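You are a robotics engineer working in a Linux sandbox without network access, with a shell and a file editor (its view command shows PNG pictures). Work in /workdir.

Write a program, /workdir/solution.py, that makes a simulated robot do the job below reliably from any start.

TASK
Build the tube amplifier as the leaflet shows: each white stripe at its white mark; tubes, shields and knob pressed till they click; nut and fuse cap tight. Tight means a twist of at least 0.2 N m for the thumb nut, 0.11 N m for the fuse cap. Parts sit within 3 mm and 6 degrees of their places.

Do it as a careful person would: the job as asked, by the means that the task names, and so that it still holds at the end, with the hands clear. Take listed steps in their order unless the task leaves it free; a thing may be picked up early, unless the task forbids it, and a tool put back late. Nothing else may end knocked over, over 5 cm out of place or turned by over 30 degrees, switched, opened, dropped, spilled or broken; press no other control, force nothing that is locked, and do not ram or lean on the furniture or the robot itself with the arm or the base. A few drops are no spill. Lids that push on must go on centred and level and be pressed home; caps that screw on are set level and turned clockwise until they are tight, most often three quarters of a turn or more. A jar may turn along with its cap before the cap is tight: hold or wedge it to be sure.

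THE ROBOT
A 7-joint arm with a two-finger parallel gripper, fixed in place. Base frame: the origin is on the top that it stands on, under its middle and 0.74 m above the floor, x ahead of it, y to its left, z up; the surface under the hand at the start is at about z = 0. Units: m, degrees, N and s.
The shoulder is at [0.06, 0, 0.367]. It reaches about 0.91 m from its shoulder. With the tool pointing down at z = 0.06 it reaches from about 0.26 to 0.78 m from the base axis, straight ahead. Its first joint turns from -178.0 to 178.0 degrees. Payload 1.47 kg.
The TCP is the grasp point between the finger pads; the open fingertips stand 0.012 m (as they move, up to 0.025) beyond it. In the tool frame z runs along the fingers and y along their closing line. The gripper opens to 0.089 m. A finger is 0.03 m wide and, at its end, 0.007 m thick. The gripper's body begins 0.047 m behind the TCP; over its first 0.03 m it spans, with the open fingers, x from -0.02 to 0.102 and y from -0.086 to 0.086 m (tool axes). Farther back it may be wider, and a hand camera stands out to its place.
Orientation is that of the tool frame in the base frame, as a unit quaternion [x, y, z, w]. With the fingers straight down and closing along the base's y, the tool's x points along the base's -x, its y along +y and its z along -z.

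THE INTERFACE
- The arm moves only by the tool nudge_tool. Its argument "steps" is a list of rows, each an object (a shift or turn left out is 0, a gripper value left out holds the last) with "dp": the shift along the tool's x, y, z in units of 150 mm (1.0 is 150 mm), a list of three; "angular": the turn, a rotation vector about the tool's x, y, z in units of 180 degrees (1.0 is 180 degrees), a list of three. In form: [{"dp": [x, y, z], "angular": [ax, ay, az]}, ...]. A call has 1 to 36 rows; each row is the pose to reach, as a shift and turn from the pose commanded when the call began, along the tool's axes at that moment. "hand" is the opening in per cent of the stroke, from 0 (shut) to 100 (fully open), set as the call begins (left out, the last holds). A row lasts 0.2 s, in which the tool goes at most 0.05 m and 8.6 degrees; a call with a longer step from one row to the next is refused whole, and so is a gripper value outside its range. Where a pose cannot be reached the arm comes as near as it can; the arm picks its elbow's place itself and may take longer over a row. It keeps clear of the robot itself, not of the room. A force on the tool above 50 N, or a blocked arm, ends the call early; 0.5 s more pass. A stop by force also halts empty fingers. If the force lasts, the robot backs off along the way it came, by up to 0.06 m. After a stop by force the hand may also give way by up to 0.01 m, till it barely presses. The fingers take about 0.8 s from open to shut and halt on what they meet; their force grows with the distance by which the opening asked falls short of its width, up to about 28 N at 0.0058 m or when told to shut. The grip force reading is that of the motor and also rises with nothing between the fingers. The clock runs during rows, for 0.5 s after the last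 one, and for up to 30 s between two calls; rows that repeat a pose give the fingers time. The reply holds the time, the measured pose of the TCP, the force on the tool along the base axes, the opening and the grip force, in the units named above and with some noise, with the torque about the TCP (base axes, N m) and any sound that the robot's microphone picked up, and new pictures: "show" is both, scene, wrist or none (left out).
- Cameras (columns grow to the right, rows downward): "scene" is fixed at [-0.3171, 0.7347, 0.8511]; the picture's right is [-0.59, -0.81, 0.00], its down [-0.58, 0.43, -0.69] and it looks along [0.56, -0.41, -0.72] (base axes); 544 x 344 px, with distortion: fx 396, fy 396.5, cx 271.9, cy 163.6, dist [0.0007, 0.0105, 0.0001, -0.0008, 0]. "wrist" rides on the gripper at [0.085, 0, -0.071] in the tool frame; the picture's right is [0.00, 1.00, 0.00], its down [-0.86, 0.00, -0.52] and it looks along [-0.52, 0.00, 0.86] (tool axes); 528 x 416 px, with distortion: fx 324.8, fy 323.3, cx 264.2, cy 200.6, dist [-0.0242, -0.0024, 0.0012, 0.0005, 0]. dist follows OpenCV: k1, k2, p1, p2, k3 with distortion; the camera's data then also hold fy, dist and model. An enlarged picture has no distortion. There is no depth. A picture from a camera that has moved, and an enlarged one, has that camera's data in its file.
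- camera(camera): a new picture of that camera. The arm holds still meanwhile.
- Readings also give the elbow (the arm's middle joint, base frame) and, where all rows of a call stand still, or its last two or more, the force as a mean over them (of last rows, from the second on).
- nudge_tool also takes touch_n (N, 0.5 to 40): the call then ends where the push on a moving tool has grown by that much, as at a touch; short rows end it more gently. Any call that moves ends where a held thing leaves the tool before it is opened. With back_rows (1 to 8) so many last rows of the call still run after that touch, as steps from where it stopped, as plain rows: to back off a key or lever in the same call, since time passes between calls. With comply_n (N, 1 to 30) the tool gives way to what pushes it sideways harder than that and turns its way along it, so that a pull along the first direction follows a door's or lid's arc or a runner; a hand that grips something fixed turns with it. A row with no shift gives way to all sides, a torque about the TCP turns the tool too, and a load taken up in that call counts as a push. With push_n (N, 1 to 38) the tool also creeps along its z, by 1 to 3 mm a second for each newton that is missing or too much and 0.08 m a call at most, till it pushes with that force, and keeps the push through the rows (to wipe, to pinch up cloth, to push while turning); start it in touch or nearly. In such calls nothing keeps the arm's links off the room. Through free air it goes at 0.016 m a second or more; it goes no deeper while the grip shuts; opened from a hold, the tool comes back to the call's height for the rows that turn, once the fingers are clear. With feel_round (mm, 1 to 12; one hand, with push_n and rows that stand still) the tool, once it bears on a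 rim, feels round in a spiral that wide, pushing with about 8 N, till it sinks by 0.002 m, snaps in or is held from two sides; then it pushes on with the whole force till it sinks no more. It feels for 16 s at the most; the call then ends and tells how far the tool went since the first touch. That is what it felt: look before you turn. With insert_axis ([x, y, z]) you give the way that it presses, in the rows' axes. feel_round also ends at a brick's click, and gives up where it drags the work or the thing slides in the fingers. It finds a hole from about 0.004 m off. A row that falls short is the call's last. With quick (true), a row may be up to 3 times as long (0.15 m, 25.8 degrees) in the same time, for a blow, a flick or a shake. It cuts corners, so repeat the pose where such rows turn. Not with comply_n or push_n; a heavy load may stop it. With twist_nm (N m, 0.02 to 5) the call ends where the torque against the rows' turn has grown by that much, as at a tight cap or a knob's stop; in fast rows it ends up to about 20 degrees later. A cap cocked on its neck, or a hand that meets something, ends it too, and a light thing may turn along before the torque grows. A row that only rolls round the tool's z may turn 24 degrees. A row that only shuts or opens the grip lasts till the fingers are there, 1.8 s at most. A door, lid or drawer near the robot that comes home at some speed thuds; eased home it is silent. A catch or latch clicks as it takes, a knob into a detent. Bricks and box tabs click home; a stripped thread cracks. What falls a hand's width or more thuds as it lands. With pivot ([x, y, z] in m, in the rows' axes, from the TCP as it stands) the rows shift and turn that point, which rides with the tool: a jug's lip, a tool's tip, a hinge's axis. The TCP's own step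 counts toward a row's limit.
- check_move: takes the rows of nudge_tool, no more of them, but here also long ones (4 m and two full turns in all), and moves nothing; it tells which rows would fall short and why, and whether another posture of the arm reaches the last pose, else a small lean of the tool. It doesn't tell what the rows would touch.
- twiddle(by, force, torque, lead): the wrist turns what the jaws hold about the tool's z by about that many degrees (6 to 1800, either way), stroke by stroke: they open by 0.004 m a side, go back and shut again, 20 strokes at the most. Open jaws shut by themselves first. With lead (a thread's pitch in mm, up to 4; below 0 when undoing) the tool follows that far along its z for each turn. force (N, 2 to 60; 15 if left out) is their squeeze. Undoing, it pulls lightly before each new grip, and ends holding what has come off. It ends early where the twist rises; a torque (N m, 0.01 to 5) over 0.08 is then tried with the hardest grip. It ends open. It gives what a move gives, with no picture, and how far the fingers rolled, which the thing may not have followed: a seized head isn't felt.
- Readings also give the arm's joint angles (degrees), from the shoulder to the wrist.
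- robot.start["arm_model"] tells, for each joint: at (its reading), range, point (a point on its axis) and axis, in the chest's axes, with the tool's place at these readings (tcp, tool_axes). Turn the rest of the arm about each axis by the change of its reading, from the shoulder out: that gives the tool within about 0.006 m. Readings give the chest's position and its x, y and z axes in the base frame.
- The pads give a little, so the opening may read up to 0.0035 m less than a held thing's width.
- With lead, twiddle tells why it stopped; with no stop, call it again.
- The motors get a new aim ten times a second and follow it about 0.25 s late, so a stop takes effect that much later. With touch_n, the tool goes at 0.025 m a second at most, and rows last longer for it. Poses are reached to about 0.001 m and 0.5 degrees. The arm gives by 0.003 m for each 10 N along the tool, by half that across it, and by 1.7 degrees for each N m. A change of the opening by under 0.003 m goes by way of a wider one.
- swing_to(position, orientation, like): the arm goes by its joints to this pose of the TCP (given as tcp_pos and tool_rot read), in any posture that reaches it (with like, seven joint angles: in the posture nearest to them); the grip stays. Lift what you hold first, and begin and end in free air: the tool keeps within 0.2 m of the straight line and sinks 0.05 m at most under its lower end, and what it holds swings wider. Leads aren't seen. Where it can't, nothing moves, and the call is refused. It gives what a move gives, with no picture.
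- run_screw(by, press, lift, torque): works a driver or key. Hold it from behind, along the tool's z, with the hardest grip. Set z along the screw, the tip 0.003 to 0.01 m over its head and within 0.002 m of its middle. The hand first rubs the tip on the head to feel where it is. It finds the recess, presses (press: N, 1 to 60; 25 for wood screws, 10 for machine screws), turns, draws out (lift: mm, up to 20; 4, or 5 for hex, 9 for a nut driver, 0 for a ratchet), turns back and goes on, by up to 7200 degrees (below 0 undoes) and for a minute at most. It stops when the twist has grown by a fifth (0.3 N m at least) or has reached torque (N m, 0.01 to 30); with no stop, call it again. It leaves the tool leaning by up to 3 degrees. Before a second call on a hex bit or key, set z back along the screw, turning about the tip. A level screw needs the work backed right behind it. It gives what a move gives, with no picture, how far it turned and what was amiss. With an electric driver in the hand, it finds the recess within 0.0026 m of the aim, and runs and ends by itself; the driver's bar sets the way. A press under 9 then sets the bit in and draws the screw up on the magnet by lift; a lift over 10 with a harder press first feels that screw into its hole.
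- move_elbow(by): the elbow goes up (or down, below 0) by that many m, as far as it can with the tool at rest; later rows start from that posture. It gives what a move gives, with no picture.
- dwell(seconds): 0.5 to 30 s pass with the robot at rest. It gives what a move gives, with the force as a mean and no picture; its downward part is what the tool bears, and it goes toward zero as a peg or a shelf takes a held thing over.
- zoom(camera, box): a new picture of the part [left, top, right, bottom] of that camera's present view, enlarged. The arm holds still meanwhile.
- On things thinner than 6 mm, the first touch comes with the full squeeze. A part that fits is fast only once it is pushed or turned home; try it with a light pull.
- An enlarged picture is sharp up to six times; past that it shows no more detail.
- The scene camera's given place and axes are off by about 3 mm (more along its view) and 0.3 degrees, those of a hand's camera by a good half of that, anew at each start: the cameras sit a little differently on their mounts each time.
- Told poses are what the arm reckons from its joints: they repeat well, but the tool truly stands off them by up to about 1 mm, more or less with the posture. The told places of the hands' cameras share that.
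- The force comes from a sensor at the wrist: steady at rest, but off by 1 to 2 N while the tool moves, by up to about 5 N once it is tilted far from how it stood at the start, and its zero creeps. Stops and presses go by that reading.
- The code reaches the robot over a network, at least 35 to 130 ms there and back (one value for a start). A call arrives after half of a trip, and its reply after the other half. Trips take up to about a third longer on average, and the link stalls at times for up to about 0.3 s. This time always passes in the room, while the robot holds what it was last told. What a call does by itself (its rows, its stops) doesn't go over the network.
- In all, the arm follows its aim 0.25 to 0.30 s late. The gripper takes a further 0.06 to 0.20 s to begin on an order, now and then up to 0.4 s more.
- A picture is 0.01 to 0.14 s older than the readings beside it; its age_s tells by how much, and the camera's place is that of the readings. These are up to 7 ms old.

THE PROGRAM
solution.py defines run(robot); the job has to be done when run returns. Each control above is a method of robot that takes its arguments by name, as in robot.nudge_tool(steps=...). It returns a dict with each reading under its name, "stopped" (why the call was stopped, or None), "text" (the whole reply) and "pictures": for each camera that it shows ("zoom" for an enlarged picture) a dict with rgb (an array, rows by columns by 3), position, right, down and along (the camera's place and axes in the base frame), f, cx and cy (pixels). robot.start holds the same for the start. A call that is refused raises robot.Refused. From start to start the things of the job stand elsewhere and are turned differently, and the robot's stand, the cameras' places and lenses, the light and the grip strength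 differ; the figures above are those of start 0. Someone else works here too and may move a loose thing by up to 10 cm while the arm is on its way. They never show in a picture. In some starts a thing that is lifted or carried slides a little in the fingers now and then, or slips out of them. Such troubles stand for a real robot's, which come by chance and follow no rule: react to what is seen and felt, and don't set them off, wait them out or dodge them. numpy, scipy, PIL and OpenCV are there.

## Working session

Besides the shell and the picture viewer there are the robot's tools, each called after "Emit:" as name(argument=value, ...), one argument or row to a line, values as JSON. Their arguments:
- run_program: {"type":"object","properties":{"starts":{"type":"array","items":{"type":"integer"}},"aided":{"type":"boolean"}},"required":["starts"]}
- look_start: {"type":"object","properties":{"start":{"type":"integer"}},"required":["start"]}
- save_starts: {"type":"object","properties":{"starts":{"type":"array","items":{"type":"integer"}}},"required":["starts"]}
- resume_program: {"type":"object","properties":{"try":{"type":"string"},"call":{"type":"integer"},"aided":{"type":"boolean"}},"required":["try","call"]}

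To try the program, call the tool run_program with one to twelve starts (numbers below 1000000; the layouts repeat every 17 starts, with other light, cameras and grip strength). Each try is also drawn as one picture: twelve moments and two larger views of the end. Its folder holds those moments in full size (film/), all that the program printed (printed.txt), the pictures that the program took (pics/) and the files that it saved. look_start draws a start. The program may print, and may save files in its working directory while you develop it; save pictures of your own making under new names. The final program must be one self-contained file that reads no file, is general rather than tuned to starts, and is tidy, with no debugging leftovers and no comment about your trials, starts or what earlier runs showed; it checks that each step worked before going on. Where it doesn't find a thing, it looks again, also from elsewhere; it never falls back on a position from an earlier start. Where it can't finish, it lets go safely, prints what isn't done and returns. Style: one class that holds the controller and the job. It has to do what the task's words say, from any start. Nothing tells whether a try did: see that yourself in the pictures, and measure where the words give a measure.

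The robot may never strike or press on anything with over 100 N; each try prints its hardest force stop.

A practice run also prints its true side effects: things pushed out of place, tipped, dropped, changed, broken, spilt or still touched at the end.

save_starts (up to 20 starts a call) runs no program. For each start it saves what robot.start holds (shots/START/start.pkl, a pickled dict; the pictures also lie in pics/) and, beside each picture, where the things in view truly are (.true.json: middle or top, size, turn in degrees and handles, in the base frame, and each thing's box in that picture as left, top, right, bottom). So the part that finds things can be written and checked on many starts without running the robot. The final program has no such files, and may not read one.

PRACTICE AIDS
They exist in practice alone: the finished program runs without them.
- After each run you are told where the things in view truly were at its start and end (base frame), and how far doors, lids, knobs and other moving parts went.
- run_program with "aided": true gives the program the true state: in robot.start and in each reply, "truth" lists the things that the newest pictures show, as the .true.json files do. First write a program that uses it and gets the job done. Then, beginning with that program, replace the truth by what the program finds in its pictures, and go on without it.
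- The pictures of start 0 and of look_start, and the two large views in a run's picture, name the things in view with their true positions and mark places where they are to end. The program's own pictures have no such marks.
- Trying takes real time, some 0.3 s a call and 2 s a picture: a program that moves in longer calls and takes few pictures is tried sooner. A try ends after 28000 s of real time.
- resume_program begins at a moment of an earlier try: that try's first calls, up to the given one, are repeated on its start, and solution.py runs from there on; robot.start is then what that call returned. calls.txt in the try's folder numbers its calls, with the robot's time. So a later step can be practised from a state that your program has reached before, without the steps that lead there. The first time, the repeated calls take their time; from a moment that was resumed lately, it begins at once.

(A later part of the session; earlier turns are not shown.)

```bash
cd /workdir; sed -n 1,520p src/c_builder.py
```

```text
# ---------------------------------------------------------------- the controller and the job

class AmplifierBuilder:
    """Holds what is known of the table, drives the arm and works through the leaflet."""

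    def __init__(self, robot):
        self.robot, self.troubles = robot, (RuntimeError, robot.Refused)
        self.chassis = self.table = self.leaflet = None
        self.loose, self.fitted, self.mistaken, self.out_of_reach = [], [], [], []
        self.held = self.plan = self.grip = self.begun = None
        self.surveyed, self.clicked, self.tidy = False, False, True
        self.read(robot.start)
        picture = robot.start['pictures']['wrist']
        self.camera, self.wood = inverse(self.tool) @ told_frame(picture), WOOD
        self.lens = make_view(picture, self.camera, WOOD)

    # ------------------------------------------------------------ the arm

    def read(self, reply):
        self.reply = reply
        self.tool = shift(*reply['tcp_pos'])
        self.tool[:3, :3] = Rotation.from_quat(reply['tool_rot']).as_matrix()
        for sound in re.findall('snap|pop', ' '.join(re.findall('heard: .*', reply['text']))):
            self.clicked = sound == 'snap'
        if self.held and reply['opening'] < .3 * PARTS[self.held.kind].width:
            self.forget(self.held)
            self.held, self.tidy = None, False
            raise RuntimeError('it slipped out of the fingers')

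    @staticmethod
    def rows(origin, frames):
        return [{'dp': (step[:3, 3] / .15).tolist(),
                 'angular': (rotation_vector(step) / np.pi).tolist()}
                for step in inverse(origin) @ frames]

    @staticmethod
    def pace(path, stride, angle):
        """Frames along the path that lie at most a stride and an angle apart."""
        steps = inverse(path[:-1]) @ path[1:]
        effort = np.maximum(length(steps[:, :3, 3]) / stride,
                            np.degrees(length(rotation_vector(steps))) / angle) + 1e-9
        total = np.r_[0, np.cumsum(effort)]
        places = np.interp(np.linspace(0, total[-1], int(total[-1]) + 2)[1:], total,
                           np.arange(len(path)))
        index = np.minimum(places.astype(int), len(steps) - 1)
        share = (places - index)[:, None]
        return (path[index] @ shift(*(share * steps[index, :3, 3]).T)
                @ spin(share * rotation_vector(steps[index])))

    def follow(self, path, stride=.04, angle=8, **options):
        """Move along a path that begins at the tool. Returns why it stopped, or None."""
        frames, origin = self.pace(np.asarray(path), stride, angle), path[0]
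        for batch in np.array_split(frames, (len(frames) + 35) // 36):
            self.read(self.robot.nudge_tool(steps=self.rows(origin, batch), **options))
            origin = batch[-1]
            if self.reply['stopped']:
                return self.reply['stopped']
        return None

    def move(self, goal, stride=.03, **options):
        return self.follow([self.tool, goal], stride, **options)

    def fingers(self, opening):
        if opening > 0:
            self.held = None
        self.read(self.robot.nudge_tool(steps=[{}], hand=percent(opening)))

    def rise(self, height=.22):
        """Draw the hand straight up toward this height, as far as the pole by the elbow allows."""
        lifts = np.linspace(.02, max(height - self.tool[2, 3], .02), 12)
        path = moved(self.tool, lifts[:, None] * UP)
        free = np.cumprod(pole_gap(*arm_posture(path)[1]) > .02).sum()
        self.move(path[max(free - 1, 0)], .02)

    def ask(self, frames):
        """What the arm says about going through these frames from where it is."""
        try:
            return self.robot.check_move(steps=self.rows(self.tool, frames))['text']
        except self.robot.Refused:
            return ''

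    def can_follow(self, path):
        frames = self.pace(np.array([self.tool, *path]), .02, 8)
        chosen = np.linspace(0, len(frames) - 1, min(len(frames), 36)).round().astype(int)
        return 'would fall short' not in self.ask(frames[chosen])

    def has_posture(self, tool):
        answer = self.ask(tool[None])
        return 'would fall short' not in answer or 'another posture of the arm reaches' in answer

    def require_reach(self, tool):
        if not self.can_follow([tool]):
            self.out_of_reach.append(tool)
            raise RuntimeError('the arm does not reach there')

    def swing(self, tool, joints):
        """Go by the joints, which also brings the elbow back up. Returns False if refused."""
        try:
            self.read(self.robot.swing_to(
                position=tool[:3, 3].tolist(), like=joints.tolist(),
                orientation=Rotation.from_matrix(tool[:3, :3]).as_quat().tolist()))
        except self.robot.Refused:
            return False
        if self.reply['stopped']:
            raise RuntimeError('the arm met something')
        return True

    def route(self, start, goal, spheres, carried=None):
        """The safest short way: up, a swing of the joints, and down. None where there is none."""
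        solids = self.surroundings(carried, margin=.035)
        for _ in range(5):
            ends = risk(np.array([start, goal]), spheres, solids, 12).max()
            if np.isfinite(ends):
                break
            spheres = spheres - [0, 0, 0, .005]
        ends = min(ends, 40)
        best, inward = Record(cost=np.inf), unit((self.chassis[:3, 3] - SHOULDER) * [1, 1, 0])
        for (pull, swerve), rise, level in itertools.product(
                ((0, 0), (.5, 0), (1, 0), (0, .25), (0, .5)), (0, .04, .08, .13, .2), (1, 0)):
            effort = 5 * rise + .6 * pull + 3 * swerve + .1 * (1 - level)
            if effort >= best.cost:
                continue
            tops = []
            for end in (start, goal):
                outward = (end[:3, 3] - SHOULDER) * [1, 1, 0]
                aside = pull * (.38 * unit(outward) - outward) + swerve * (.38 * inward - outward)
                lift = rise + level * (max(start[2, 3], goal[2, 3]) - end[2, 3])
                tops.append(moved(end, lift * UP + aside))
            joints = np.linspace(*map(joints_for, tops), 41)
            across = np.array([tops[0], *forward(joints[1:-1]), tops[1]])
            path = np.vstack([line(start, tops[0], 10), across, line(tops[1], goal, 10)])
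            away = length(path[:, :3, 3] - start[:3, 3]) > .02
            away |= length(path[:, :3, 0] - start[:3, 0]) > .2
            wide = np.abs(joints[0] - joints[-1]).max() > 30
            cost = (effort + 2 * (wide and joints[:, 3].max() > 164)
                    + max(risk(path, spheres, solids, 12)[away].max(initial=0) - ends, 0))
            if cost < best.cost:
                best = Record(cost=cost, across=across, joints=joints, wide=wide)
        return best if np.isfinite(best.cost) else None

    def travel(self, goal, opening=None):
        """Go to a frame in free air, with the fingers set to `opening` on the way."""
        spheres = self.spheres() if opening is None else np.vstack([self.spheres(),
                                                                    hand_spheres(opening)])
        way = self.route(self.tool, goal, spheres, self.held)
        if way is None:
            raise RuntimeError('the way is not free')
        options = {} if opening is None else {'hand': percent(opening)}
        rest = list(way.across)
        if way.wide or abs(self.reply['joint angles'][2]) > 20:
            if options or apart(self.tool, rest[0]) > .005:
                self.move(rest[0], .04, **options)
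                options = {}
            chord = line(rest[0], rest[-1], 41)
            direct = length((way.across - chord)[:, :3, 3]).max() < .15
            for stage in (40, 20, 40) if direct else (20, 40):
                if rest and self.swing(way.across[stage], way.joints[stage]):
                    rest = list(way.across[stage + 1:])
        if rest or apart(self.tool, goal) > .005:
            self.follow([self.tool, *rest, goal], **options)
        if apart(self.tool, goal) > .015:
            self.out_of_reach.append(goal)
            raise RuntimeError('the arm did not get there')

    # ------------------------------------------------------------ the surroundings

    def surroundings(self, *without, margin=0.):
        """Everything that the arm has to keep clear of, by at least `margin` if it can."""
        solids = STAND + [solid_of(thing) for thing in self.loose + self.fitted
                          if not any(thing is other for other in without)]
        solids += [prism(self.table, *TABLE, -.1, 0, margin=.002),
                   prism(self.table @ shift(x=TABLE[0] / 2 + .51), 1, 3, -1, 2, margin=.025),
                   prism(self.table @ shift(y=TABLE[1] / 2 + .51), 3, 1, -1, 2, margin=.025)]
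        solids += chassis_solids(self.chassis) + mount_solids(self.chassis)
        if self.leaflet is not None:
            card = self.leaflet @ shift(y=-.094) @ turn('x', -28)
            solids += [prism(card @ shift(y=.01), .42, .02, 0, .3, margin=.02),
                       prism(self.leaflet, .42, .19, 0, .004, margin=.004)]
        return [changed(solid, margin=max(solid.margin, margin)) for solid in solids]

    def covers(self, point):
        """The solids that can hide a thing whose middle is at this point."""
        return [solid for solid in self.surroundings() if distance(point[None], solid)[0] > 0]

    def spheres(self):
        """The hand as it is now, with what it holds."""
        if self.held:
            return laden_spheres(PARTS[self.held.kind], self.grip)
        return hand_spheres(self.reply['opening'])

    # ------------------------------------------------------------ looking

    def picture(self, point=None, size=None):
        """The hand camera's view: whole, or enlarged to show `size` round a point."""
        if point is None:
            picture = self.robot.camera(camera='wrist')['pictures']['wrist']
        else:
            lens = self.lens
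            pixel, depth = project(lens, apply(inverse(self.tool), [point]))
            half = lens.size / 2 * np.clip(size / depth * lens.focal[0] / lens.size[1], 1 / 6, .99)
            centre = np.clip(pixel[0], half + .1, lens.size - half - .1)
            box = np.r_[centre - half, centre + half].tolist()
            picture = self.robot.zoom(camera='wrist', box=box)['pictures']['zoom']
        view = make_view(picture, self.tool @ self.camera, self.wood)
        if not self.held:
            mask_hand(view, self.tool, self.reply['opening'])
        return view

    def scene_picture(self):
        picture = self.robot.camera(camera='scene')['pictures']['scene']
        return make_view(picture, told_frame(picture), WOOD)

    def close_up(self, part):
        """An enlarged view of the part, without what other things hide."""
        spec = PARTS[part.kind]
        view = self.picture(middle(part), .7 * np.hypot(spec.height, span(spec)) + .045)
        return mask_solids(view, self.covers(middle(part)))

    def look_at(self, point, reach, slants=(22, 32), side=None, spread=40):
        """Bring the hand camera to a free place from which it sees the point.

        The camera stands `reach` away, toward the heading `side` where one is given. It looks at
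        one of the `slants`, or more from the side where something is overhead.
        """
        yaw, slant, lean = map(np.ravel, np.meshgrid(np.arange(0, 360, 15.), (*slants, 42, 52),
                                                     (-36, -24, -12, 0, 12, 25, 40)))
        outward = turn('z', heading(point - SHOULDER))
        tools = outward @ turn('y', -lean) @ inverse(outward) @ turn('z', yaw) @ turn('x', 180)
        eyes = point + reach * (turn('z', yaw) @ turn('y', slant))[:, :3, 2]
        tools = moved(tools, eyes - (tools @ self.camera)[:, :3, 3])
        right, down, along = unit(apply(inverse(tools @ self.camera), [point])[:, 0]).T
        off_axis = np.degrees(np.arccos(along))
        by_fingers = down > np.where(np.abs(right) < .18, .29, .04)
        cost = risk(tools, hand_spheres(LOOKING), self.surroundings(margin=.03))
        cost += (off_axis / 20) ** 2 + (lean / 40) ** 2 + 5 * ~np.isin(slant, slants)
        cost += np.degrees(length(rotation_vector(inverse(self.tool) @ tools))) / 120
        cost[(off_axis > 26) | by_fingers | (elbow_behind(tools) > .09)] = np.inf
        if side is not None:
            cost += 3 * (wrap(yaw - side) / spread) ** 2
        free = np.argsort(cost)[:np.isfinite(cost).sum()]
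        free = free[~blocked(point, eyes[free], self.covers(point))]
        for tool in itertools.islice(itertools.filterfalse(self.is_banned, tools[free]), 4):
            with contextlib.suppress(RuntimeError):
                self.travel(tool, LOOKING)
                return True
        return False

    def sweep(self, places, reach):
        """Views from above that together show each of the places twice, as far as that can be."""
        cells = np.unique(np.round(places / .04), axis=0) * .04 + .02 * UP
        gaps, views, wanted = length(cells[:, None] - cells), [], np.full(len(cells), 2.)
        while wanted.sum() > .04 * len(cells) and len(views) < min(3 + len(cells) / 20, 14):
            worth = (gaps < .4 * reach) @ wanted / (1 + length(cells - self.tool[:3, 3]))
            aim = np.argmax(worth * (wanted > 0))
            side = None if wanted[aim] > 1 else heading(self.tool[:3, 0]) + 90
            if self.look_at(cells[aim], reach, (8, 16, 24, 36), side, 120):
                views.append(self.picture())
                wanted -= sees(mask_solids(views[-1], self.surroundings()), cells)
            wanted = np.maximum(wanted - .5 * (gaps[aim] < .07), 0)
        return views

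    # ------------------------------------------------------------ finding things

    def look_down(self, bearing):
        """The hand camera's view from high up, in this direction from the shoulder."""
        tool = turn('z', np.clip(bearing, -130, 80)) @ shift(.36, 0, .4) @ turn('x', 180)
        tool = moved(tool, SHOULDER * [1, 1, 0])
        if not self.swing(tool, joints_for(tool)):
            self.move(tool)
        return self.picture()

    def survey(self):
        """Find the chassis, the table and the leaflet, true up the hand camera, and take stock."""
        views = [self.scene_picture()]
        self.rise(.4)
        self.chassis, score = find_chassis(views)
        for bearing in heading(self.tool[:3, 3] - SHOULDER) + np.array([0, -60, 60, -120]):
            if score < .4:
                self.chassis, score = find_chassis([self.look_down(bearing)])
        if score < .4:
            raise RuntimeError('the chassis is not found')
        above = self.look_down(heading(self.chassis[:3, 3] - SHOULDER))
        views += [self.scene_picture(), above]
        self.chassis, _ = max(follow_chassis(self.chassis, SHAPES['chassis'], [above]),
                              find_chassis([above]), key=lambda fit: fit[1])
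        self.table = find_table(views, self.chassis)
        self.wood = wood_colour(above, self.table)
        self.leaflet, _ = find_leaflet(views[1:], self.table)
        close = self.chassis_views()
        places = self.resting_places()
        robot = apply(inverse(self.table), [SHOULDER])[0]
        ahead = apply(inverse(self.table), places)[:, 1] > robot[1] - .08
        places = places[ahead & (places[:, 2] < .005)]
        views = self.sweep(places, .36)
        correction, self.chassis = camera_correction(close + views, self.chassis)
        self.camera = self.camera @ correction
        views = [changed(view, frame=view.frame @ correction, into=inverse(view.frame @ correction))
                 for view in views]
        self.take_stock(views, places, .65)

    def chassis_views(self):
        """Close views of the deck from three sides."""
        spot, views = apply(self.chassis, [(-.05, 0, .063)])[0], []
        for side in (-110, 0, 110):
            if self.look_at(spot, .21, (25,), heading(spot - SHOULDER) + side):
                views += [self.picture(spot, .16), self.picture()]
        return views

    def check_chassis(self, views):
        """Note where the views show the chassis. Returns how far that lies from where it was."""
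        solids = STAND + chassis_solids(self.chassis)[1:] + [solid_of(part) for part in self.fitted]
        if self.held:
            solids.append(solid_of(changed(self.held, frame=self.tool @ self.grip)))
        form = chassis_shape([part.mount for part in self.fitted])
        before = self.chassis
        frame, score = follow_chassis(before, form, [mask_solids(view, solids) for view in views])
        if score > .45:
            for part in self.fitted:
                part.frame = frame @ inverse(before) @ part.frame
            self.chassis = frame
        return apart(before, self.chassis)

    def resting_places(self, centre=SHOULDER, radius=.8):
        """A fine grid of the places round a centre on which something can lie within reach."""
        x, y = np.meshgrid(*(np.arange(-size / 2 + .012, size / 2 - .01, .004) for size in TABLE))
        places = apply(self.table, np.c_[x.ravel(), y.ravel(), 0 * x.ravel()])
        places = places[(length((places - centre)[:, :2]) < radius)
                        & (length((places - SHOULDER)[:, :2]) < .8)
                        & (distance(places + .08 * UP, UNDER_STAND) > 0)]
        x, y, _ = np.abs(apply(inverse(self.leaflet), places) - [0, .2, 0]).T
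        places = places[(x > .21) | (y > .29)]
        racks = [solid_of(thing) for thing in self.loose if thing.kind in RACKS]
        for solid in racks + chassis_solids(self.chassis)[:1]:
            gaps = distance(places + solid.half[2] * UP, solid)
            places[gaps < 0, 2] = 2 * solid.half[2]
            places = places[(gaps > 0) | (gaps < -.005)]
        return places

    def missing(self):
        """The kinds of which not all things are known."""
        known = [thing.kind for thing in self.loose + self.fitted]
        return [kind for kind, spec in THINGS.items()
                if known.count(kind) < (len(spec.mounts) if kind in PARTS else 1)]

    def forget(self, thing):
        self.loose = [other for other in self.loose if other is not thing]

    def neighbours(self, part):
        """The other loose parts."""
        return [thing for thing in self.loose if thing.kind in PARTS and thing is not part]

    def holes(self, kind):
        """The places in the known racks where a part of this kind can stand."""
        return np.array([apply(rack.frame, [(*hole, spec.floor)])[0] for name, spec in RACKS.items()
                         for rack in self.loose if rack.kind == name and kind in spec.kinds
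                         for hole in spec.holes]).reshape(-1, 3)

    def has_room(self, thing):
        """Whether the thing can be there without running into what is known already."""
        spec = THINGS[thing.kind]
        core = apply(thing.frame, np.outer([.5, .7, .85] if is_upright(thing.frame) else
                                           [.2, .4, .6, .8], spec.height * UP))
        room = min(distance(core, solid).min() for solid in self.surroundings())
        return room > min(spec.width, spec.height) / 4

    def take_stock(self, views, places, least):
        """Add the missing things that the views show with at least this likeness."""
        def worth(thing):
            return likeness(thing) - .2 * self.doubts(thing)

        for group in (RACKS, PARTS):
            masked, found = [mask_solids(view, self.surroundings()) for view in views], []
            for kind in [kind for kind in self.missing() if kind in group]:
                for pose in poses_of(kind, self.tidy):
                    found += [changed(thing, fallen=not self.tidy)
                              for thing in detect(kind, pose, places, masked, 8)]
                if len(self.holes(kind)):
                    found += detect(kind, 'standing', self.holes(kind), masked, 4)
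            for thing in sorted(found, key=worth, reverse=True):
                if thing.kind in self.missing() and worth(thing) > least and self.has_room(thing):
                    self.loose.append(thing)

    def search(self, centre):
        """Look round a place, and ever farther from it, until all things are known again."""
        for radius, reach, least in ((.13, .28, .75), (.3, .33, .7), (1.5, .36, .58)):
            self.tidy &= radius < 1
            places = self.resting_places(centre, radius)
            views = self.sweep(places, reach) if len(places) else []
            for thing in self.loose:
                masked = [mask_solids(view, self.surroundings(thing)) for view in views]
                top = middle(thing) + THINGS[thing.kind].height / 3 * UP
                shown = any(sees(view, [top])[0] for view in masked)
                if (shown and length((top - centre)[:2]) < radius
                        and likeness(settle(thing, masked)) < .7):
                    self.forget(thing)
            if views:
                self.take_stock(views, self.resting_places(centre, radius + .03), least)
            self.look_into_block()
            if not self.missing():
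                return

    def look_into_block(self):
        """A standing fuse hardly shows from afar, so look closely at its hole."""
        for hole in self.holes('fuse'):
            fuse = Record(kind='fuse', frame=shift(*hole), floor=hole[2], fallen=False)
            if 'fuse' in self.missing() and self.doubts(fuse) < 2:
                (self.loose if self.measure(fuse) else self.mistaken).append(fuse)

    def measure(self, part):
        """Find the part's frame from several sides. Returns whether it is there.

        A standing part whose stripe shows from no side is noted as hidden.
        """
        views, side, part.hidden = [], None, False
        for attempt in range(5):
            tube = 'tube' in part.kind and is_upright(part.frame)
            low = tube and attempt < 3 or part.fallen and part.kind == 'cover'
            slants = (35, 45) if low else (22, 32)
            if self.look_at(middle(part), .22 if tube else .19, slants, side):
                views.append(self.close_up(part))
            side = heading(self.tool[:3, 0]) + (120 if part.fallen else 130)
            if len(views) < (1 if attempt == 4 else 3 if part.fallen else 2):
                continue
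            fit = find_pose(part, views) if part.fallen else settle(part, views)
            if likeness(fit) < .75 and len(views) > 1:
                fit = find_lean(fit, views)
            if likeness(fit) < .5:
                return False
            part.frame, part.hidden = fit.frame, False
            if not (hasattr(PARTS[part.kind], 'mark') and is_upright(part.frame)):
                return True
            yaw, contrast = find_stripe(part, views)
            if contrast > (.45 if attempt < 3 else .3):
                part.frame = part.frame @ turn('z', yaw)
                return True
            part.hidden = True
        return part.hidden

    def doubt(self, part):
        """The part is not where it seemed to be."""
        self.forget(part)
        self.mistaken.append(part)

    def doubts(self, thing):
        """How often such a thing seemed to be at this place and was not."""
        return sum(other.kind == thing.kind and apart(other.frame, thing.frame) < .008
                   for other in self.mistaken)

    def inspect(self, part):
        """Measure the part from close by. Where it is not there, search and return False."""
        if self.measure(part):
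            return True
        self.doubt(part)
        self.search(middle(part))
        return False

    def locate(self, kind):
        """A loose part of this kind, measured from close by. None where no search finds one."""
        def priority(part):
            deck = chassis_solids(self.chassis)[0]
            return distance(middle(part)[None] * [1, 1, 0], deck)[0] < .02, is_upright(part.frame)

        searches = 2
        for _ in range(8):
            parts = [thing for thing in self.loose if thing.kind == kind]
            if parts and self.inspect(part := max(parts, key=priority)):
                return part
            if not parts and searches:
                searches -= 1
                self.search(self.tool[:3, 3])
        return None

    def check_place(self, part):
        """From over the part: note where it is, and return whether it has stayed there."""
        fit = settle(part, [self.close_up(part)])
        if fit.scores[0] < .15 or apart(fit.frame, part.frame) > .005:
            return False
        part.frame = fit.frame
        return True

    def check_grip(self):
        """Note how the held part sits between the pads."""
        part = changed(self.held, frame=self.tool @ self.grip)
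        view = self.picture(middle(part), .8 * PARTS[part.kind].height + .04)
        self.grip = find_grip(part.kind, self.tool, self.grip, view)

    def seat_error(self, part):
        """How far the mounted part is turned from its mark. None where it is not seen in place."""
        front, error = heading(-self.chassis[:3, 1]), None
        sides = front + np.array([0, 0, 25, -25, 180] if 'tube' in part.kind else [70, -70, 180, 0])
        for attempt, side in enumerate(sides):
            if self.look_at(middle(part), .2, (16, 22) if attempt % 2 else (25, 35, 45),
                            side if attempt or 'tube' in part.kind else None):
                self.check_chassis([self.picture()])
                seated, yaw = judge_seat(part, self.close_up(part))
                if seated and yaw is not None:
                    return yaw
                error = 0 if seated else error
        return error

    # ------------------------------------------------------------ planning grasps

    def is_banned(self, tool):
        return any(length(moved(tool, (other - tool)[2, 3] * UP)[:3] - other[:3]).max() < .25
                   and length((tool - other)[:2, 3]) < .02 for other in self.out_of_reach)

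    def taking_costs(self, part, solids):
        spec = PARTS[part.kind]
        yaws, grasps, costs = grasp_options(spec, part.frame, part.floor)
        return yaws, grasps, station_risk(part.frame @ grasps, spec, solids, costs=costs)

    def plans(self, part, targets, mounting, sequels):
        """Ways to take the part to one of the target frames, the best first.

        `sequels` tells what it costs to go on from each of the targets.
        """
        spec, solids = PARTS[part.kind], self.surroundings(part)
        yaws, grasps, taking = self.taking_costs(part, solids)
```

```bash
cd /workdir; sed -n 520,1084p src/c_builder.py
```

```text
        yaws, grasps, taking = self.taking_costs(part, solids)
        first = taking.argmin(0)
        grasps = turn('z', yaws[:, None] - yaws[first]) @ grasps[first, np.arange(len(first))]
        if abs(part.frame[2, 2]) < .7 or not mounting and is_upright(targets[0]):
            taking = np.where(yaws[:, None] == yaws[first], taking, np.inf)
        tools, hand = targets[0] @ grasps, hand_spheres(spec.width + PLAY)
        useful = (tools[..., 2, 2] < .02) & (np.abs(tools[..., 2, 1]) < .3)
        useful &= (apply(tools, hand[:, :3])[..., 2] - hand[:, 3]).min(-1) > .002
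        order = np.argsort(np.where(useful.any(0), taking.min(0), np.inf))
        styles = order[np.unique(grasps[0, order, 2, :3].round(2) + 2, True, axis=0)[1]]
        grasps, taking, useful = grasps[:, styles], taking[:, styles], useful[:, styles]
        repeat = spec.repeat if mounting else 0
        rise = spec.mouth - spec.home + .06 if mounting else HOVER
        useful &= np.isfinite(taking if repeat == 360 else taking.min(0))
        barred = np.where(useful, 0, np.inf)
        placing = np.array([station_risk(target @ grasps, spec, solids, rise, barred) + sequel
                            for target, sequel in zip(targets, sequels)])
        if mounting and hasattr(spec, 'tight'):
            placing += stroke_cost(placing[0])
        turns = yaws - yaws[:, None]
        fits = turns % (repeat or 10) == 0
        if part.hidden:
            fits &= np.abs(wrap(turns - heading(part.frame[:3, 0]))) > 100
        costs = np.where(fits[..., None], taking[:, None] + placing[:, None], np.inf)
        while np.isfinite(costs.min()):
            which, first, second, style = np.unravel_index(costs.argmin(), costs.shape)
            yield Record(grasp=grasps[first, style], rise=rise, cost=costs.min(), mounting=mounting,
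                         turn=turn('z', yaws[second] - yaws[first]), target=targets[which])
            alike = [np.abs(wrap(yaws - yaws[index])) < 25 for index in (first, second)]
            costs[which, alike[0][:, None] & alike[1], style] = np.inf

    def choose(self, part, targets, limit=np.inf, mounting=False, sequels=itertools.repeat(0)):
        """The best plan that the arm can follow from where it is, or None."""
        spec = PARTS[part.kind]
        for plan in itertools.islice(self.plans(part, targets, mounting, sequels), 25):
            if plan.cost > limit:
                break
            take, place = part.frame @ plan.grasp, plan.target @ plan.turn @ plan.grasp
            over = take @ shift(z=-HOVER), moved(place, plan.rise * UP)
            if (not self.is_banned(take) and not self.is_banned(place)
                    and self.route(self.tool, over[0], hand_spheres(span(spec) + PLAY))
                    and self.route(moved(take, HOVER * UP), over[1],
                                   laden_spheres(spec, inverse(plan.grasp)), part)
                    and self.has_posture(take) and self.has_posture(place)):
                return plan
        return None

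    def free_spots(self, part, count):
        """Roomy places on the table, where the hand can also lean to either side."""
        ticks, solids = np.arange(-.4, .41, .04), self.surroundings(part)
        spots = apply(self.table, [[x, .8 * y, 0] for x in ticks for y in ticks])
        room = np.min([distance(spots + height * UP, solid) for solid in solids
                       if solid.margin > .002 for height in (.003, .08)], 0)
        tools = (shift(*(spots + .04 * UP).T) @ turn('z', heading(spots - SHOULDER) + 90))[:, None]
        tools = tools @ turn('z', [0, 0, 180, 180]) @ turn('y', [140, 220] * 2)
        leaning = risk(tools, hand_spheres(LOOKING), solids).reshape(-1, 2, 2).min(1).clip(max=20)
        radius = length((spots - SHOULDER)[:, :2])
        worth = np.minimum(room, .11) - np.maximum(np.abs(radius - .42) - .1, 0) / 2
        worth = np.where(worth > .045, worth - .004 * leaning.sum(1) + 1, worth)
        chosen = []
        while len(chosen) < count and (worth.max() > .5 or not chosen):
            chosen.append(spots[worth.argmax()])
            worth[length(spots - chosen[-1]) < .09] = -1
        return chosen

    # ------------------------------------------------------------ taking and putting down

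    def take(self, part, plan):
        """Pick the part up. Returns False, with an empty hand, where it has moved meanwhile."""
        spec = PARTS[part.kind]
        width = span(spec, plan.grasp)
        self.travel(part.frame @ plan.grasp @ shift(z=-HOVER), width + PLAY)
        if not self.check_place(part):
            return False
        take = part.frame @ plan.grasp
        overlap = spec.height - spec.tips if is_upright(part.frame) else max(width, spec.height / 2)
        if not self.grasp(take, width, overlap, part.kind == 'fuse' and not is_upright(part.frame)):
            self.doubt(part)
            raise RuntimeError('the fingers did not close on it')
        self.held, self.plan, self.begun = part, plan, None
        self.grip = inverse(self.tool) @ part.frame
        self.grip[1, 3] -= apply(self.grip, [inverse(self.grip)[:3, 3] * UP])[0, 1]
        self.lift(part)
        return True

    def lift(self, part):
        """Raise the held part: a little up, aside where something is overhead, and on up."""
        paths, costs, up = [], [], way_out(self.tool)
        for first, aside, angle in itertools.product((.02, .003), (0, .015, .025, .035),
                                                     range(0, 360, 30)):
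            step = aside * turn('z', angle)[:3, 0]
            paths.append([first * up, *(step + np.linspace(first, HOVER, 6)[:, None] * up)])
            costs.append(600 * aside + 10 * (first < .02))
        paths = moved(self.tool, np.array(paths))
        solids = [solid for solid in self.surroundings(part)
                  if distance((self.tool @ self.grip)[None, :3, 3] + .003 * UP, solid)[0] > 0]
        path = paths[np.argmin(risk(paths, self.spheres(), solids, 12).clip(max=50).sum(1) + costs)]
        self.follow([self.tool, *path[:3]], .008)
        self.move(path[-1])

    def grasp(self, tool, width, overlap, flat=False):
        """Come down round a thing and shut the fingers. Returns whether they hold it.

        A flat thing is taken with the fingertips just over what it lies on.
        """
        over = self.tool
        self.require_reach(tool)
        self.move(moved(tool, (overlap + .015) * unit((over - tool)[:3, 3])))
        if self.move(tool, .005, touch_n=5) and apart(self.tool, tool) > .003:
            raise RuntimeError('the fingers met something')
        if flat:
            self.move(moved(self.tool, -.004 * UP), .001, touch_n=3)
            self.move(moved(self.tool, .0006 * UP))
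        self.fingers(0)
        if max(width - .0055, .002) < self.reply['opening'] < width + .003:
            return True
        self.fingers(width + PLAY)
        self.move(over, .02)
        return False

    def let_go(self):
        """Open the fingers and draw them up and away."""
        self.fingers(self.reply['opening'] + PLAY)
        self.move(moved(self.tool, .07 * way_out(self.tool)), .02)

    def standing_places(self, part):
        """Where the part can be stood: a tall tube topples unless it stands in the holder."""
        if part.kind != 'tall tube':
            return [shift(*spot) for spot in self.free_spots(part, 5)]
        others = [solid_of(thing) for thing in self.neighbours(part)]
        return [shift(*hole) for hole in self.holes(part.kind)
                if all(distance(hole[None] + .02 * UP, solid)[0] > .02 for solid in others)]

    def lying_places(self, part):
        """Where the part can be laid, and what it then costs to stand it up."""
        spec, solids = PARTS[part.kind], self.surroundings(part)
        rest = resting_frames(part.kind, 'lying')[0]
        rest = moved(rest, middle(changed(part, frame=rest)) * [-1, -1, 0])
        frames = [shift(*spot) @ turn('z', heading(spot - SHOULDER) + angle) @ rest
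                  for spot in self.free_spots(part, 4) for angle in (-110, -70, 70, 110, 180)]
        sequels = []
        for frame in frames:
            _, grasps, costs = grasp_options(spec, frame)
            costs[(grasps[..., 2, 2] > -.5) | (np.abs((frame @ grasps)[..., 2, 1]) > .1)] = np.inf
            costs[costs > costs.min() + 1] = np.inf
            sequels.append(station_risk(frame @ grasps, spec, solids, costs=costs).min())
        frames = moved(np.array(frames), (.007 if part.fallen else 0) * UP)
        return frames, np.array(sequels) - min(*sequels, 9)

    def put_down(self, target, floor):
        """Set the held part down at this frame, on a flat place or in a hole of its rack."""
        part = self.held
        rack = next((RACKS[thing.kind] for thing in self.loose if thing.kind in RACKS
                     and distance(target[None, :3, 3] + .002 * UP, solid_of(thing))[0] < 0), None)
        self.travel(moved(target, HOVER * UP) @ inverse(self.grip))
        self.check_grip()
        if rack:
            self.find_hole(target, rack.height - rack.floor)
        else:
            rest = target @ inverse(self.grip)
            self.require_reach(rest)
            self.move(moved(rest, .016 * UP))
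            self.move(moved(rest, .005 * UP))
            self.move(moved(self.tool, -.017 * UP), .0015, touch_n=2.5)
        part.frame = moved(self.tool @ self.grip, -self.height_over(target) * UP)
        part.floor = floor
        self.let_go()

    def put_back(self):
        """Set the held part down as it was taken: on its old place, or else on a free spot."""
        part = self.held
        under = np.r_[middle(part)[:2], part.floor]
        for spot in [under, *self.free_spots(part, 3)]:
            try:
                return self.put_down(moved(part.frame, spot - under), spot[2])
            except RuntimeError:
                if not self.held:
                    raise
                self.rise()
        raise RuntimeError('it cannot be put down')

    def set_aside(self, part, limit=np.inf):
        """Stand the part on a free spot, or else lay it there in a handier way."""
        stood = self.standing_places(part)
        plan = stood and self.choose(part, stood, limit)
        if not plan and not is_upright(part.frame):
            laid, sequels = self.lying_places(part)
            plan = self.choose(part, laid, limit, sequels=sequels)
        if plan and self.take(part, plan):
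            self.put_down(plan.target @ plan.turn, plan.target[2, 3] * is_upright(plan.target))
        return bool(plan)

    def make_room(self, part):
        """Set aside the neighbour that is most in the way. Returns whether there was one."""
        def cost_without(thing):
            return self.taking_costs(part, self.surroundings(part, thing))[2].min()

        near = [thing for thing in self.neighbours(part)
                if length(middle(thing) - middle(part)) < .13]
        worst = min(near, key=cost_without, default=None)
        if worst is None or not cost_without(worst) + 3 < cost_without(None):
            return False
        return not self.inspect(worst) or self.set_aside(worst)

    def draw_clear(self, part):
        """Press on the part with shut fingers and draw it away from what it rests against.

        Returns whether that could be done.
        """
        spec, solids, stroke = PARTS[part.kind], self.surroundings(part), .028
        under = np.r_[middle(part)[:2], part.floor - .003]
        ways, outline = turn('z', np.arange(0, 360, 15.)), apply(part.frame, hull(spec))
        steps = np.array([0, .25, 1])[:, None, None] * stroke * ways[:, :3, 0]
        room, support = np.full((3, len(ways)), .04), False
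        for solid in solids:
            if distance(under[None], solid)[0] < 0:
                support |= distance(under + 1.5 * steps[2], solid) < 0
            else:
                room = np.minimum(room, distance(outline + steps[:, :, None], solid).min(-1))
        gain = np.where(support & (room[1] > room[0] - .001), room[2] - room[0], 0)
        rolls = abs(part.frame[2, 2]) < .7 and not hasattr(spec, 'depth')
        yaws, aheads = map(np.ravel, np.meshgrid(*(((0, 180), (-.005, 0)) if rolls else
                                                   ((0, 90, 180, 270), (0, .005, .01)))))
        top = shift(*under[:2], outline[:, 2].max() + fingertip(0))
        tools = top @ ways[:, None] @ shift(aheads) @ turn('z', yaws) @ turn('x', 180)
        stations = np.array([tools, moved(tools, steps[2][:, None]), moved(tools, .04 * UP)])
        costs = risk(stations, hand_spheres(0), solids).max(0)
        costs += 300 * aheads + np.where(gain > .008, -600 * gain, np.inf)[:, None]
        best = np.unravel_index(costs.argmin(), costs.shape)
        if not np.isfinite(costs[best]):
            return False
        self.travel(moved(tools[best], HOVER * UP), 0)
        self.require_reach(tools[best])
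        self.move(moved(tools[best], .008 * UP))
        self.move(moved(tools[best], -.008 * UP), .002, touch_n=3)
        self.move(moved(self.tool, steps[2, best[0]]), .003, push_n=5)
        self.move(moved(self.tool, HOVER * UP), .02)
        part.frame, part.fallen = moved(part.frame, steps[2, best[0]] / 2), True
        return True

    # ------------------------------------------------------------ mounting

    def height_over(self, target):
        """How far the held part's foot is above the target."""
        return (self.tool @ self.grip)[2, 3] - target[2, 3]

    def approach(self, target, mouth):
        """Bring the held part down close over the opening, which lies `mouth` above the target."""
        home = target @ inverse(self.grip)
        self.require_reach(home)
        self.move(moved(home, (mouth + .016) * UP))
        self.move(moved(home, (mouth + .007) * UP), touch_n=6)

    def lower(self, target, mouth):
        """Lower the held part, upright from `mouth` on, until it is at the target or touches."""
        home, self.clicked = target @ inverse(self.grip), False
        self.follow([self.tool, moved(home, (mouth + .002) * UP), moved(home, -.002 * UP)],
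                    .002 if mouth < .03 else .004, touch_n=4)

    def find_hole(self, target, mouth):
        """Stand the held part in a hole of a rack. That is light, so it is only tapped."""
        self.approach(target, mouth)
        for attempt in range(16):
            place = moved(target, .0008 * attempt ** .5 * turn('z', 137.5 * attempt)[:3, 0])
            if attempt:
                self.move(moved(place, (mouth + .004) * UP) @ inverse(self.grip))
            self.lower(place, mouth)
            if self.height_over(target) < .005:
                return
        raise RuntimeError('it does not go into the rack')

    def press_home(self, target, mouth):
        """Lower the held part, feeling for the opening, until it clicks or else is deep enough."""
        spec = PARTS[self.held.kind]
        self.lower(target, mouth)
        for push in (8, 12, 16, None):
            if self.height_over(target) < spec.slack if hasattr(spec, 'slack') else self.clicked:
                return
            if push:
                self.read(self.robot.nudge_tool(steps=[{}] * 3, push_n=push, feel_round=3,
                                                insert_axis=(-UP @ self.tool[:3, :3]).tolist()))
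        raise RuntimeError('it does not go in')

    def take_seated(self, part, tool):
        """Take hold of a part that sits on its mount."""
        spec = PARTS[part.kind]
        width = span(spec, self.plan.grasp)
        self.loose.append(part)
        self.travel(moved(tool, self.plan.rise * UP), width + PLAY)
        if not self.grasp(tool, width, spec.height - spec.tips):
            self.doubt(part)
            raise RuntimeError('the fingers did not close on it')
        self.held, self.grip = part, inverse(self.tool) @ part.frame

    def unplug(self, part, error):
        """Take a seated part that is turned by `error`, draw it up a little and turn it back."""
        spec, target = PARTS[part.kind], part.frame
        tools = target @ turn('z', error * np.array([[.5, -.5], [1, 0], [0, -1]])) @ self.plan.grasp
        costs = station_risk(tools, spec, self.surroundings(), self.plan.rise).max(1)
        if abs(error) > 30 or not np.isfinite(costs.min()):
            raise RuntimeError('its stripe is off the mark')
        self.take_seated(changed(part, frame=target @ turn('z', error)), tools[costs.argmin(), 0])
        self.move(moved(self.tool, .0065 * UP), .002)
        if self.clicked:
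            raise RuntimeError('it does not come loose')
        self.move(moved(target, .0065 * UP) @ inverse(self.grip), angle=4)

    def free_turn(self, part, axis, depth, sense):
        """How far the hand can go round the axis from where it is, down to `depth` lower."""
        yaws = sense * np.arange(0, 361, 5.)
        tools = axis @ turn('z', yaws) @ inverse(axis) @ self.tool
        costs = risk(np.array([tools, moved(tools, -depth * UP)]),
                     hand_spheres(PARTS[part.kind].width + .008), self.surroundings(part)).max(0)
        last = np.argmax(np.r_[costs[1:] > max(5, costs[0] + 1), True])
        while last > 2 and not self.can_follow(moved(tools[:last + 1], -depth * UP)):
            last -= 2
        return yaws[last]

    def roll(self, pivot, degrees, **options):
        """Turn the hand about the upright line through a point that rides with the tool."""
        angles = np.linspace(0, degrees, int(abs(degrees) / 8.4) + 2)[1:]
        steps = [{'angular': (UP @ self.tool[:3, :3] * angle / 180).tolist()} for angle in angles]
        self.read(self.robot.nudge_tool(steps=steps, pivot=pivot.tolist(), **options))
        return self.reply['stopped']

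    def resists_a_pull(self):
        before = self.tool[2, 3]
        self.move(moved(self.tool, .002 * UP))
        stayed = self.tool[2, 3] < before + .0008
        self.move(moved(self.tool, -.001 * UP))
        return stayed

    def twist(self, pivot):
        """The clockwise torque of the hand about the upright line through the pivot."""
        lever = apply(self.tool, [pivot])[0] - self.tool[:3, 3]
        return self.reply['moment'][2] - np.cross(lever, self.reply['contact_force'])[2]

    def tighten(self, pivot, torque):
        """Turn on in small steps, toward well over this torque. Returns the greatest one felt."""
        felt = 0
        for step in range(12):
            self.roll(pivot, -1.5)
            felt = max(felt, self.twist(pivot))
            if felt > 1.1 * torque + .02 or step > 1 and felt < .5 * torque:
                break
        return felt

    def screw(self, target):
        """Turn the held nut or cap clockwise, stroke by stroke, until it is tight."""
        part, spec = self.held, PARTS[self.held.kind]
        axis, depth = shift(*(self.tool @ self.grip)[:2, 3]), max(self.height_over(target), .001)
        hand = inverse(axis) @ self.tool
        pivot = apply(inverse(hand), [hand[2, 3] * UP])[0]
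        ahead, behind = (self.free_turn(part, axis, depth, sense) for sense in (-1, 1))
        start, turned, share = 0., 0., np.linspace(0, 1, 60)
        while turned < 360 * (depth / spec.pitch + 3):
            stroke = min(start - ahead, 290)
            stopped = self.roll(pivot, -stroke, comply_n=2, twist_nm=1.2 * spec.tight + .03)
            now = heading((self.tool @ inverse(hand))[:3, 0])
            stroke = (start - now + 10) % 360 - 10
            # Weak fingers slide at little more than the torque that is asked for.
            if ((stopped or self.twist(pivot) > .6 * spec.tight)
                    and self.tighten(pivot, spec.tight) >= (.9 if stopped else 1) * spec.tight):
                return
            if not turned and not self.resists_a_pull():
                raise RuntimeError('it does not catch the thread')
            turned += stroke
            centre = apply(self.tool, [pivot])[0]
            axis = moved(axis, .3 * (centre - axis[:3, 3]) * [1, 1, 0])
            self.forget(part)
            self.fingers(spec.width + .008)
            angles = start - stroke + share * (behind - start + stroke)
            lower = shift(z=-min(turned / 360 * spec.pitch, depth))
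            self.follow([self.tool, *(axis @ lower @ turn('z', angles[1:]) @ hand)],
                        angle=20, quick=True)
            start = behind
            self.fingers(0)
            if abs(self.reply['opening'] - spec.width) > .004:
                break
        self.let_go()
        raise RuntimeError('it does not get tight')

    def fetch(self, kind, mount):
        """Get a part into the hand, in a grip with which it can be mounted.

        Returns False where there is no such part to be found.
        """
        part = None
        for limit in (15, 15, 15, 22, 22, 22, 40, 40, np.inf, np.inf, np.inf):
            part = part or self.locate(kind)
            if not part:
                return False
            if is_upright(part.frame) and not part.hidden:
                target = mount_frame(self.chassis, PARTS[kind], mount)
                plan = self.choose(part, [target], limit, mounting=True)
                if plan and self.take(part, plan):
                    return True
                shifted = plan or self.make_room(part) or self.set_aside(part, limit)
            else:
                shifted = self.set_aside(part, limit) or self.make_room(part)
            if shifted or limit > 15 and part.fallen and self.draw_clear(part):
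                part = None
        if part and part.fallen:
            self.doubt(part)
        raise RuntimeError('there is no way to take it')

    def bring(self, mount):
        """Carry the held part close over its mount. Returns the frame in which it has to end."""
        spec, plan = PARTS[self.held.kind], self.plan
        target = mount_frame(self.chassis, spec, mount) @ plan.turn
        if apart(self.tool @ self.grip, target) > .018:
            self.travel(moved(target, plan.rise * UP) @ inverse(self.grip))
            self.check_grip()
            if self.check_chassis([self.picture()]) > .006:
                raise RuntimeError('the chassis has moved')
            target = mount_frame(self.chassis, spec, mount) @ plan.turn
            self.approach(target, spec.mouth - spec.home)
        return target

    def mount(self, mount):
        """Press or screw the held part home on its mount, and see that it sits right."""
        spec = PARTS[self.held.kind]
        self.begun = changed(self.held, floor=spec.home, fallen=False, mount=mount)
        target = self.bring(mount)
        self.press_home(target, min(spec.mouth - spec.home, self.height_over(target) - .002))
        if hasattr(spec, 'tight'):
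            self.screw(target)
        for allowed in (3.5, 3.5, 4.5, 5.5):
            self.forget(self.held)
            self.let_go()
            self.fitted.append(changed(self.begun, frame=target))
            error = self.seat_error(self.fitted[-1])
            holds = self.clicked or hasattr(spec, 'slack')
            if holds and error is not None and abs(error) < allowed:
                self.begun = None
                return
            part = self.fitted.pop()
            if error is None or allowed > 5:
                break
            target = part.frame
            self.unplug(part, error)
            self.press_home(target, .003)
        raise RuntimeError('it is not seen to sit in its place')

    def take_up_again(self):
        """Take hold of a lost part where it is seen to sit on its mount. Returns whether it is."""
        part, views = self.begun, []
        self.forget(part)
        if not part or part.kind not in self.missing():
            return False
        target = mount_frame(self.chassis, PARTS[part.kind], part.mount) @ self.plan.turn
        part.frame = moved(target, .006 * UP)
        self.fitted.append(part)
        for _ in range(2):
            if self.look_at(middle(part), .2, (25, 35, 45), heading(self.tool[:3, 0]) + 130):
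                self.check_chassis([self.picture()])
                views.append(self.close_up(part))
        self.fitted.pop()
        part.frame, score = find_seat(part, views, .006)
        if score - .1 * self.doubts(part) < SEATED[part.kind]:
            return False
        self.take_seated(part, part.frame @ self.plan.grasp)
        return True

    # ------------------------------------------------------------ the job

    def draw_chassis_out(self):
        """Where the stand leaves the hand no room, draw the chassis a little away from it."""
        def swung(angle):
            return self.chassis @ shift(-.125) @ turn('z', angle) @ shift(.125)

        def in_the_way(angle):
            before, after = (chassis_solids(frame)[0] for frame in (self.chassis, swung(angle)))
            gaps = [[distance(middle(thing)[None], body)[0] for body in (before, after)]
                    for thing in self.loose]
            return [thing for thing, (first, last) in zip(self.loose, gaps)
                    if last < min(first - .003, .045 if thing.kind != 'holder' else .07)]

        angles = np.arange(0, 12, 2.2)
        costs = [mounting_cost(swung(angle)) + .5 * angle + 5 * (angle > 0)
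                 + 3 * len(in_the_way(angle)) for angle in angles]
        angle = angles[np.argmin(costs)]
        if angle == 0:
            return
        for thing in in_the_way(angle):
            if thing.kind in PARTS and self.inspect(thing):
                self.set_aside(thing)
        frames = np.array([swung(share * angle) for share in (0, .5, 1)]) @ shift(*STUD)
        _, grasps, costs = grasp_options(TRANSFORMER, frames[0])
        solids = [solid for solid in self.surroundings() if not hasattr(solid, 'transformer')]
        costs = sum(station_risk(frame @ grasps, TRANSFORMER, solids, HOVER, costs)
                    for frame in frames)
        if not np.isfinite(costs.min()):
            return
        tools = frames @ grasps[np.unravel_index(costs.argmin(), costs.shape)]
        width = span(TRANSFORMER, inverse(tools[0]) @ frames[0])
        self.travel(moved(tools[0], HOVER * UP), width + PLAY)
        if not self.grasp(tools[0], width, .04):
            raise RuntimeError('the fingers did not close on the transformer')
        self.follow([tools[0], *moved(tools, .003 * UP)], .003)
        self.move(moved(self.tool, (tools[-1] - self.tool)[2, 3] * UP))
        self.let_go()
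        self.chassis = swung(angle)
        self.check_chassis(self.chassis_views())

    def recover(self, keep):
        """After trouble: rise, put back what is held unless it is to be kept, and look round."""
        centre = self.tool[:3, 3]
        self.rise()
        if self.held and not (keep and self.plan.mounting):
            self.put_back()
        if self.surveyed and not self.held and not self.take_up_again():
            self.check_chassis(self.chassis_views()[1::2])
            self.search(centre)

    def persist(self, name, step, *arguments):
        """Run a step, and run it again after each trouble. Returns whether it is done."""
        for attempt in range(8):
            try:
                if attempt:
                    self.recover(keep=attempt % 2 == 1)
                return step(*arguments)
            except self.troubles as trouble:
                print(f'{name}: {trouble}')
        return False

    def prepare(self):
        """Learn where everything is and make room for the hand."""
        if not self.surveyed:
            self.survey()
            self.surveyed = True
        if self.missing():
            self.search(self.chassis[:3, 3])
        self.draw_chassis_out()

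    def fit(self, kind, mount):
        """Do one step of the leaflet. Returns whether it is done."""
        if not self.held and not self.fetch(kind, mount):
            return False
        self.mount(mount)
        return True

    def withdraw(self):
        """Put down what is still held, and draw the hand clear."""
        with contextlib.suppress(*self.troubles):
            if self.held:
                self.rise()
                self.put_back()
        with contextlib.suppress(*self.troubles):
            if self.held:
                self.move(moved(self.tool, -self.tool[2, 3] * UP), .004, touch_n=3)
                self.let_go()
        self.rise(.3)

    def build(self):
        steps = [(kind, mount) for kind, spec in PARTS.items() for mount in spec.mounts]
        self.persist('survey', self.prepare)
        while self.surveyed and steps and self.persist(steps[0][0], self.fit, *steps[0]):
            steps.pop(0)
        self.withdraw()
        print('Not done: ' + ', '.join(kind for kind, _ in steps) if steps else 'All done.')


def run(robot):
    AmplifierBuilder(robot).build()
```

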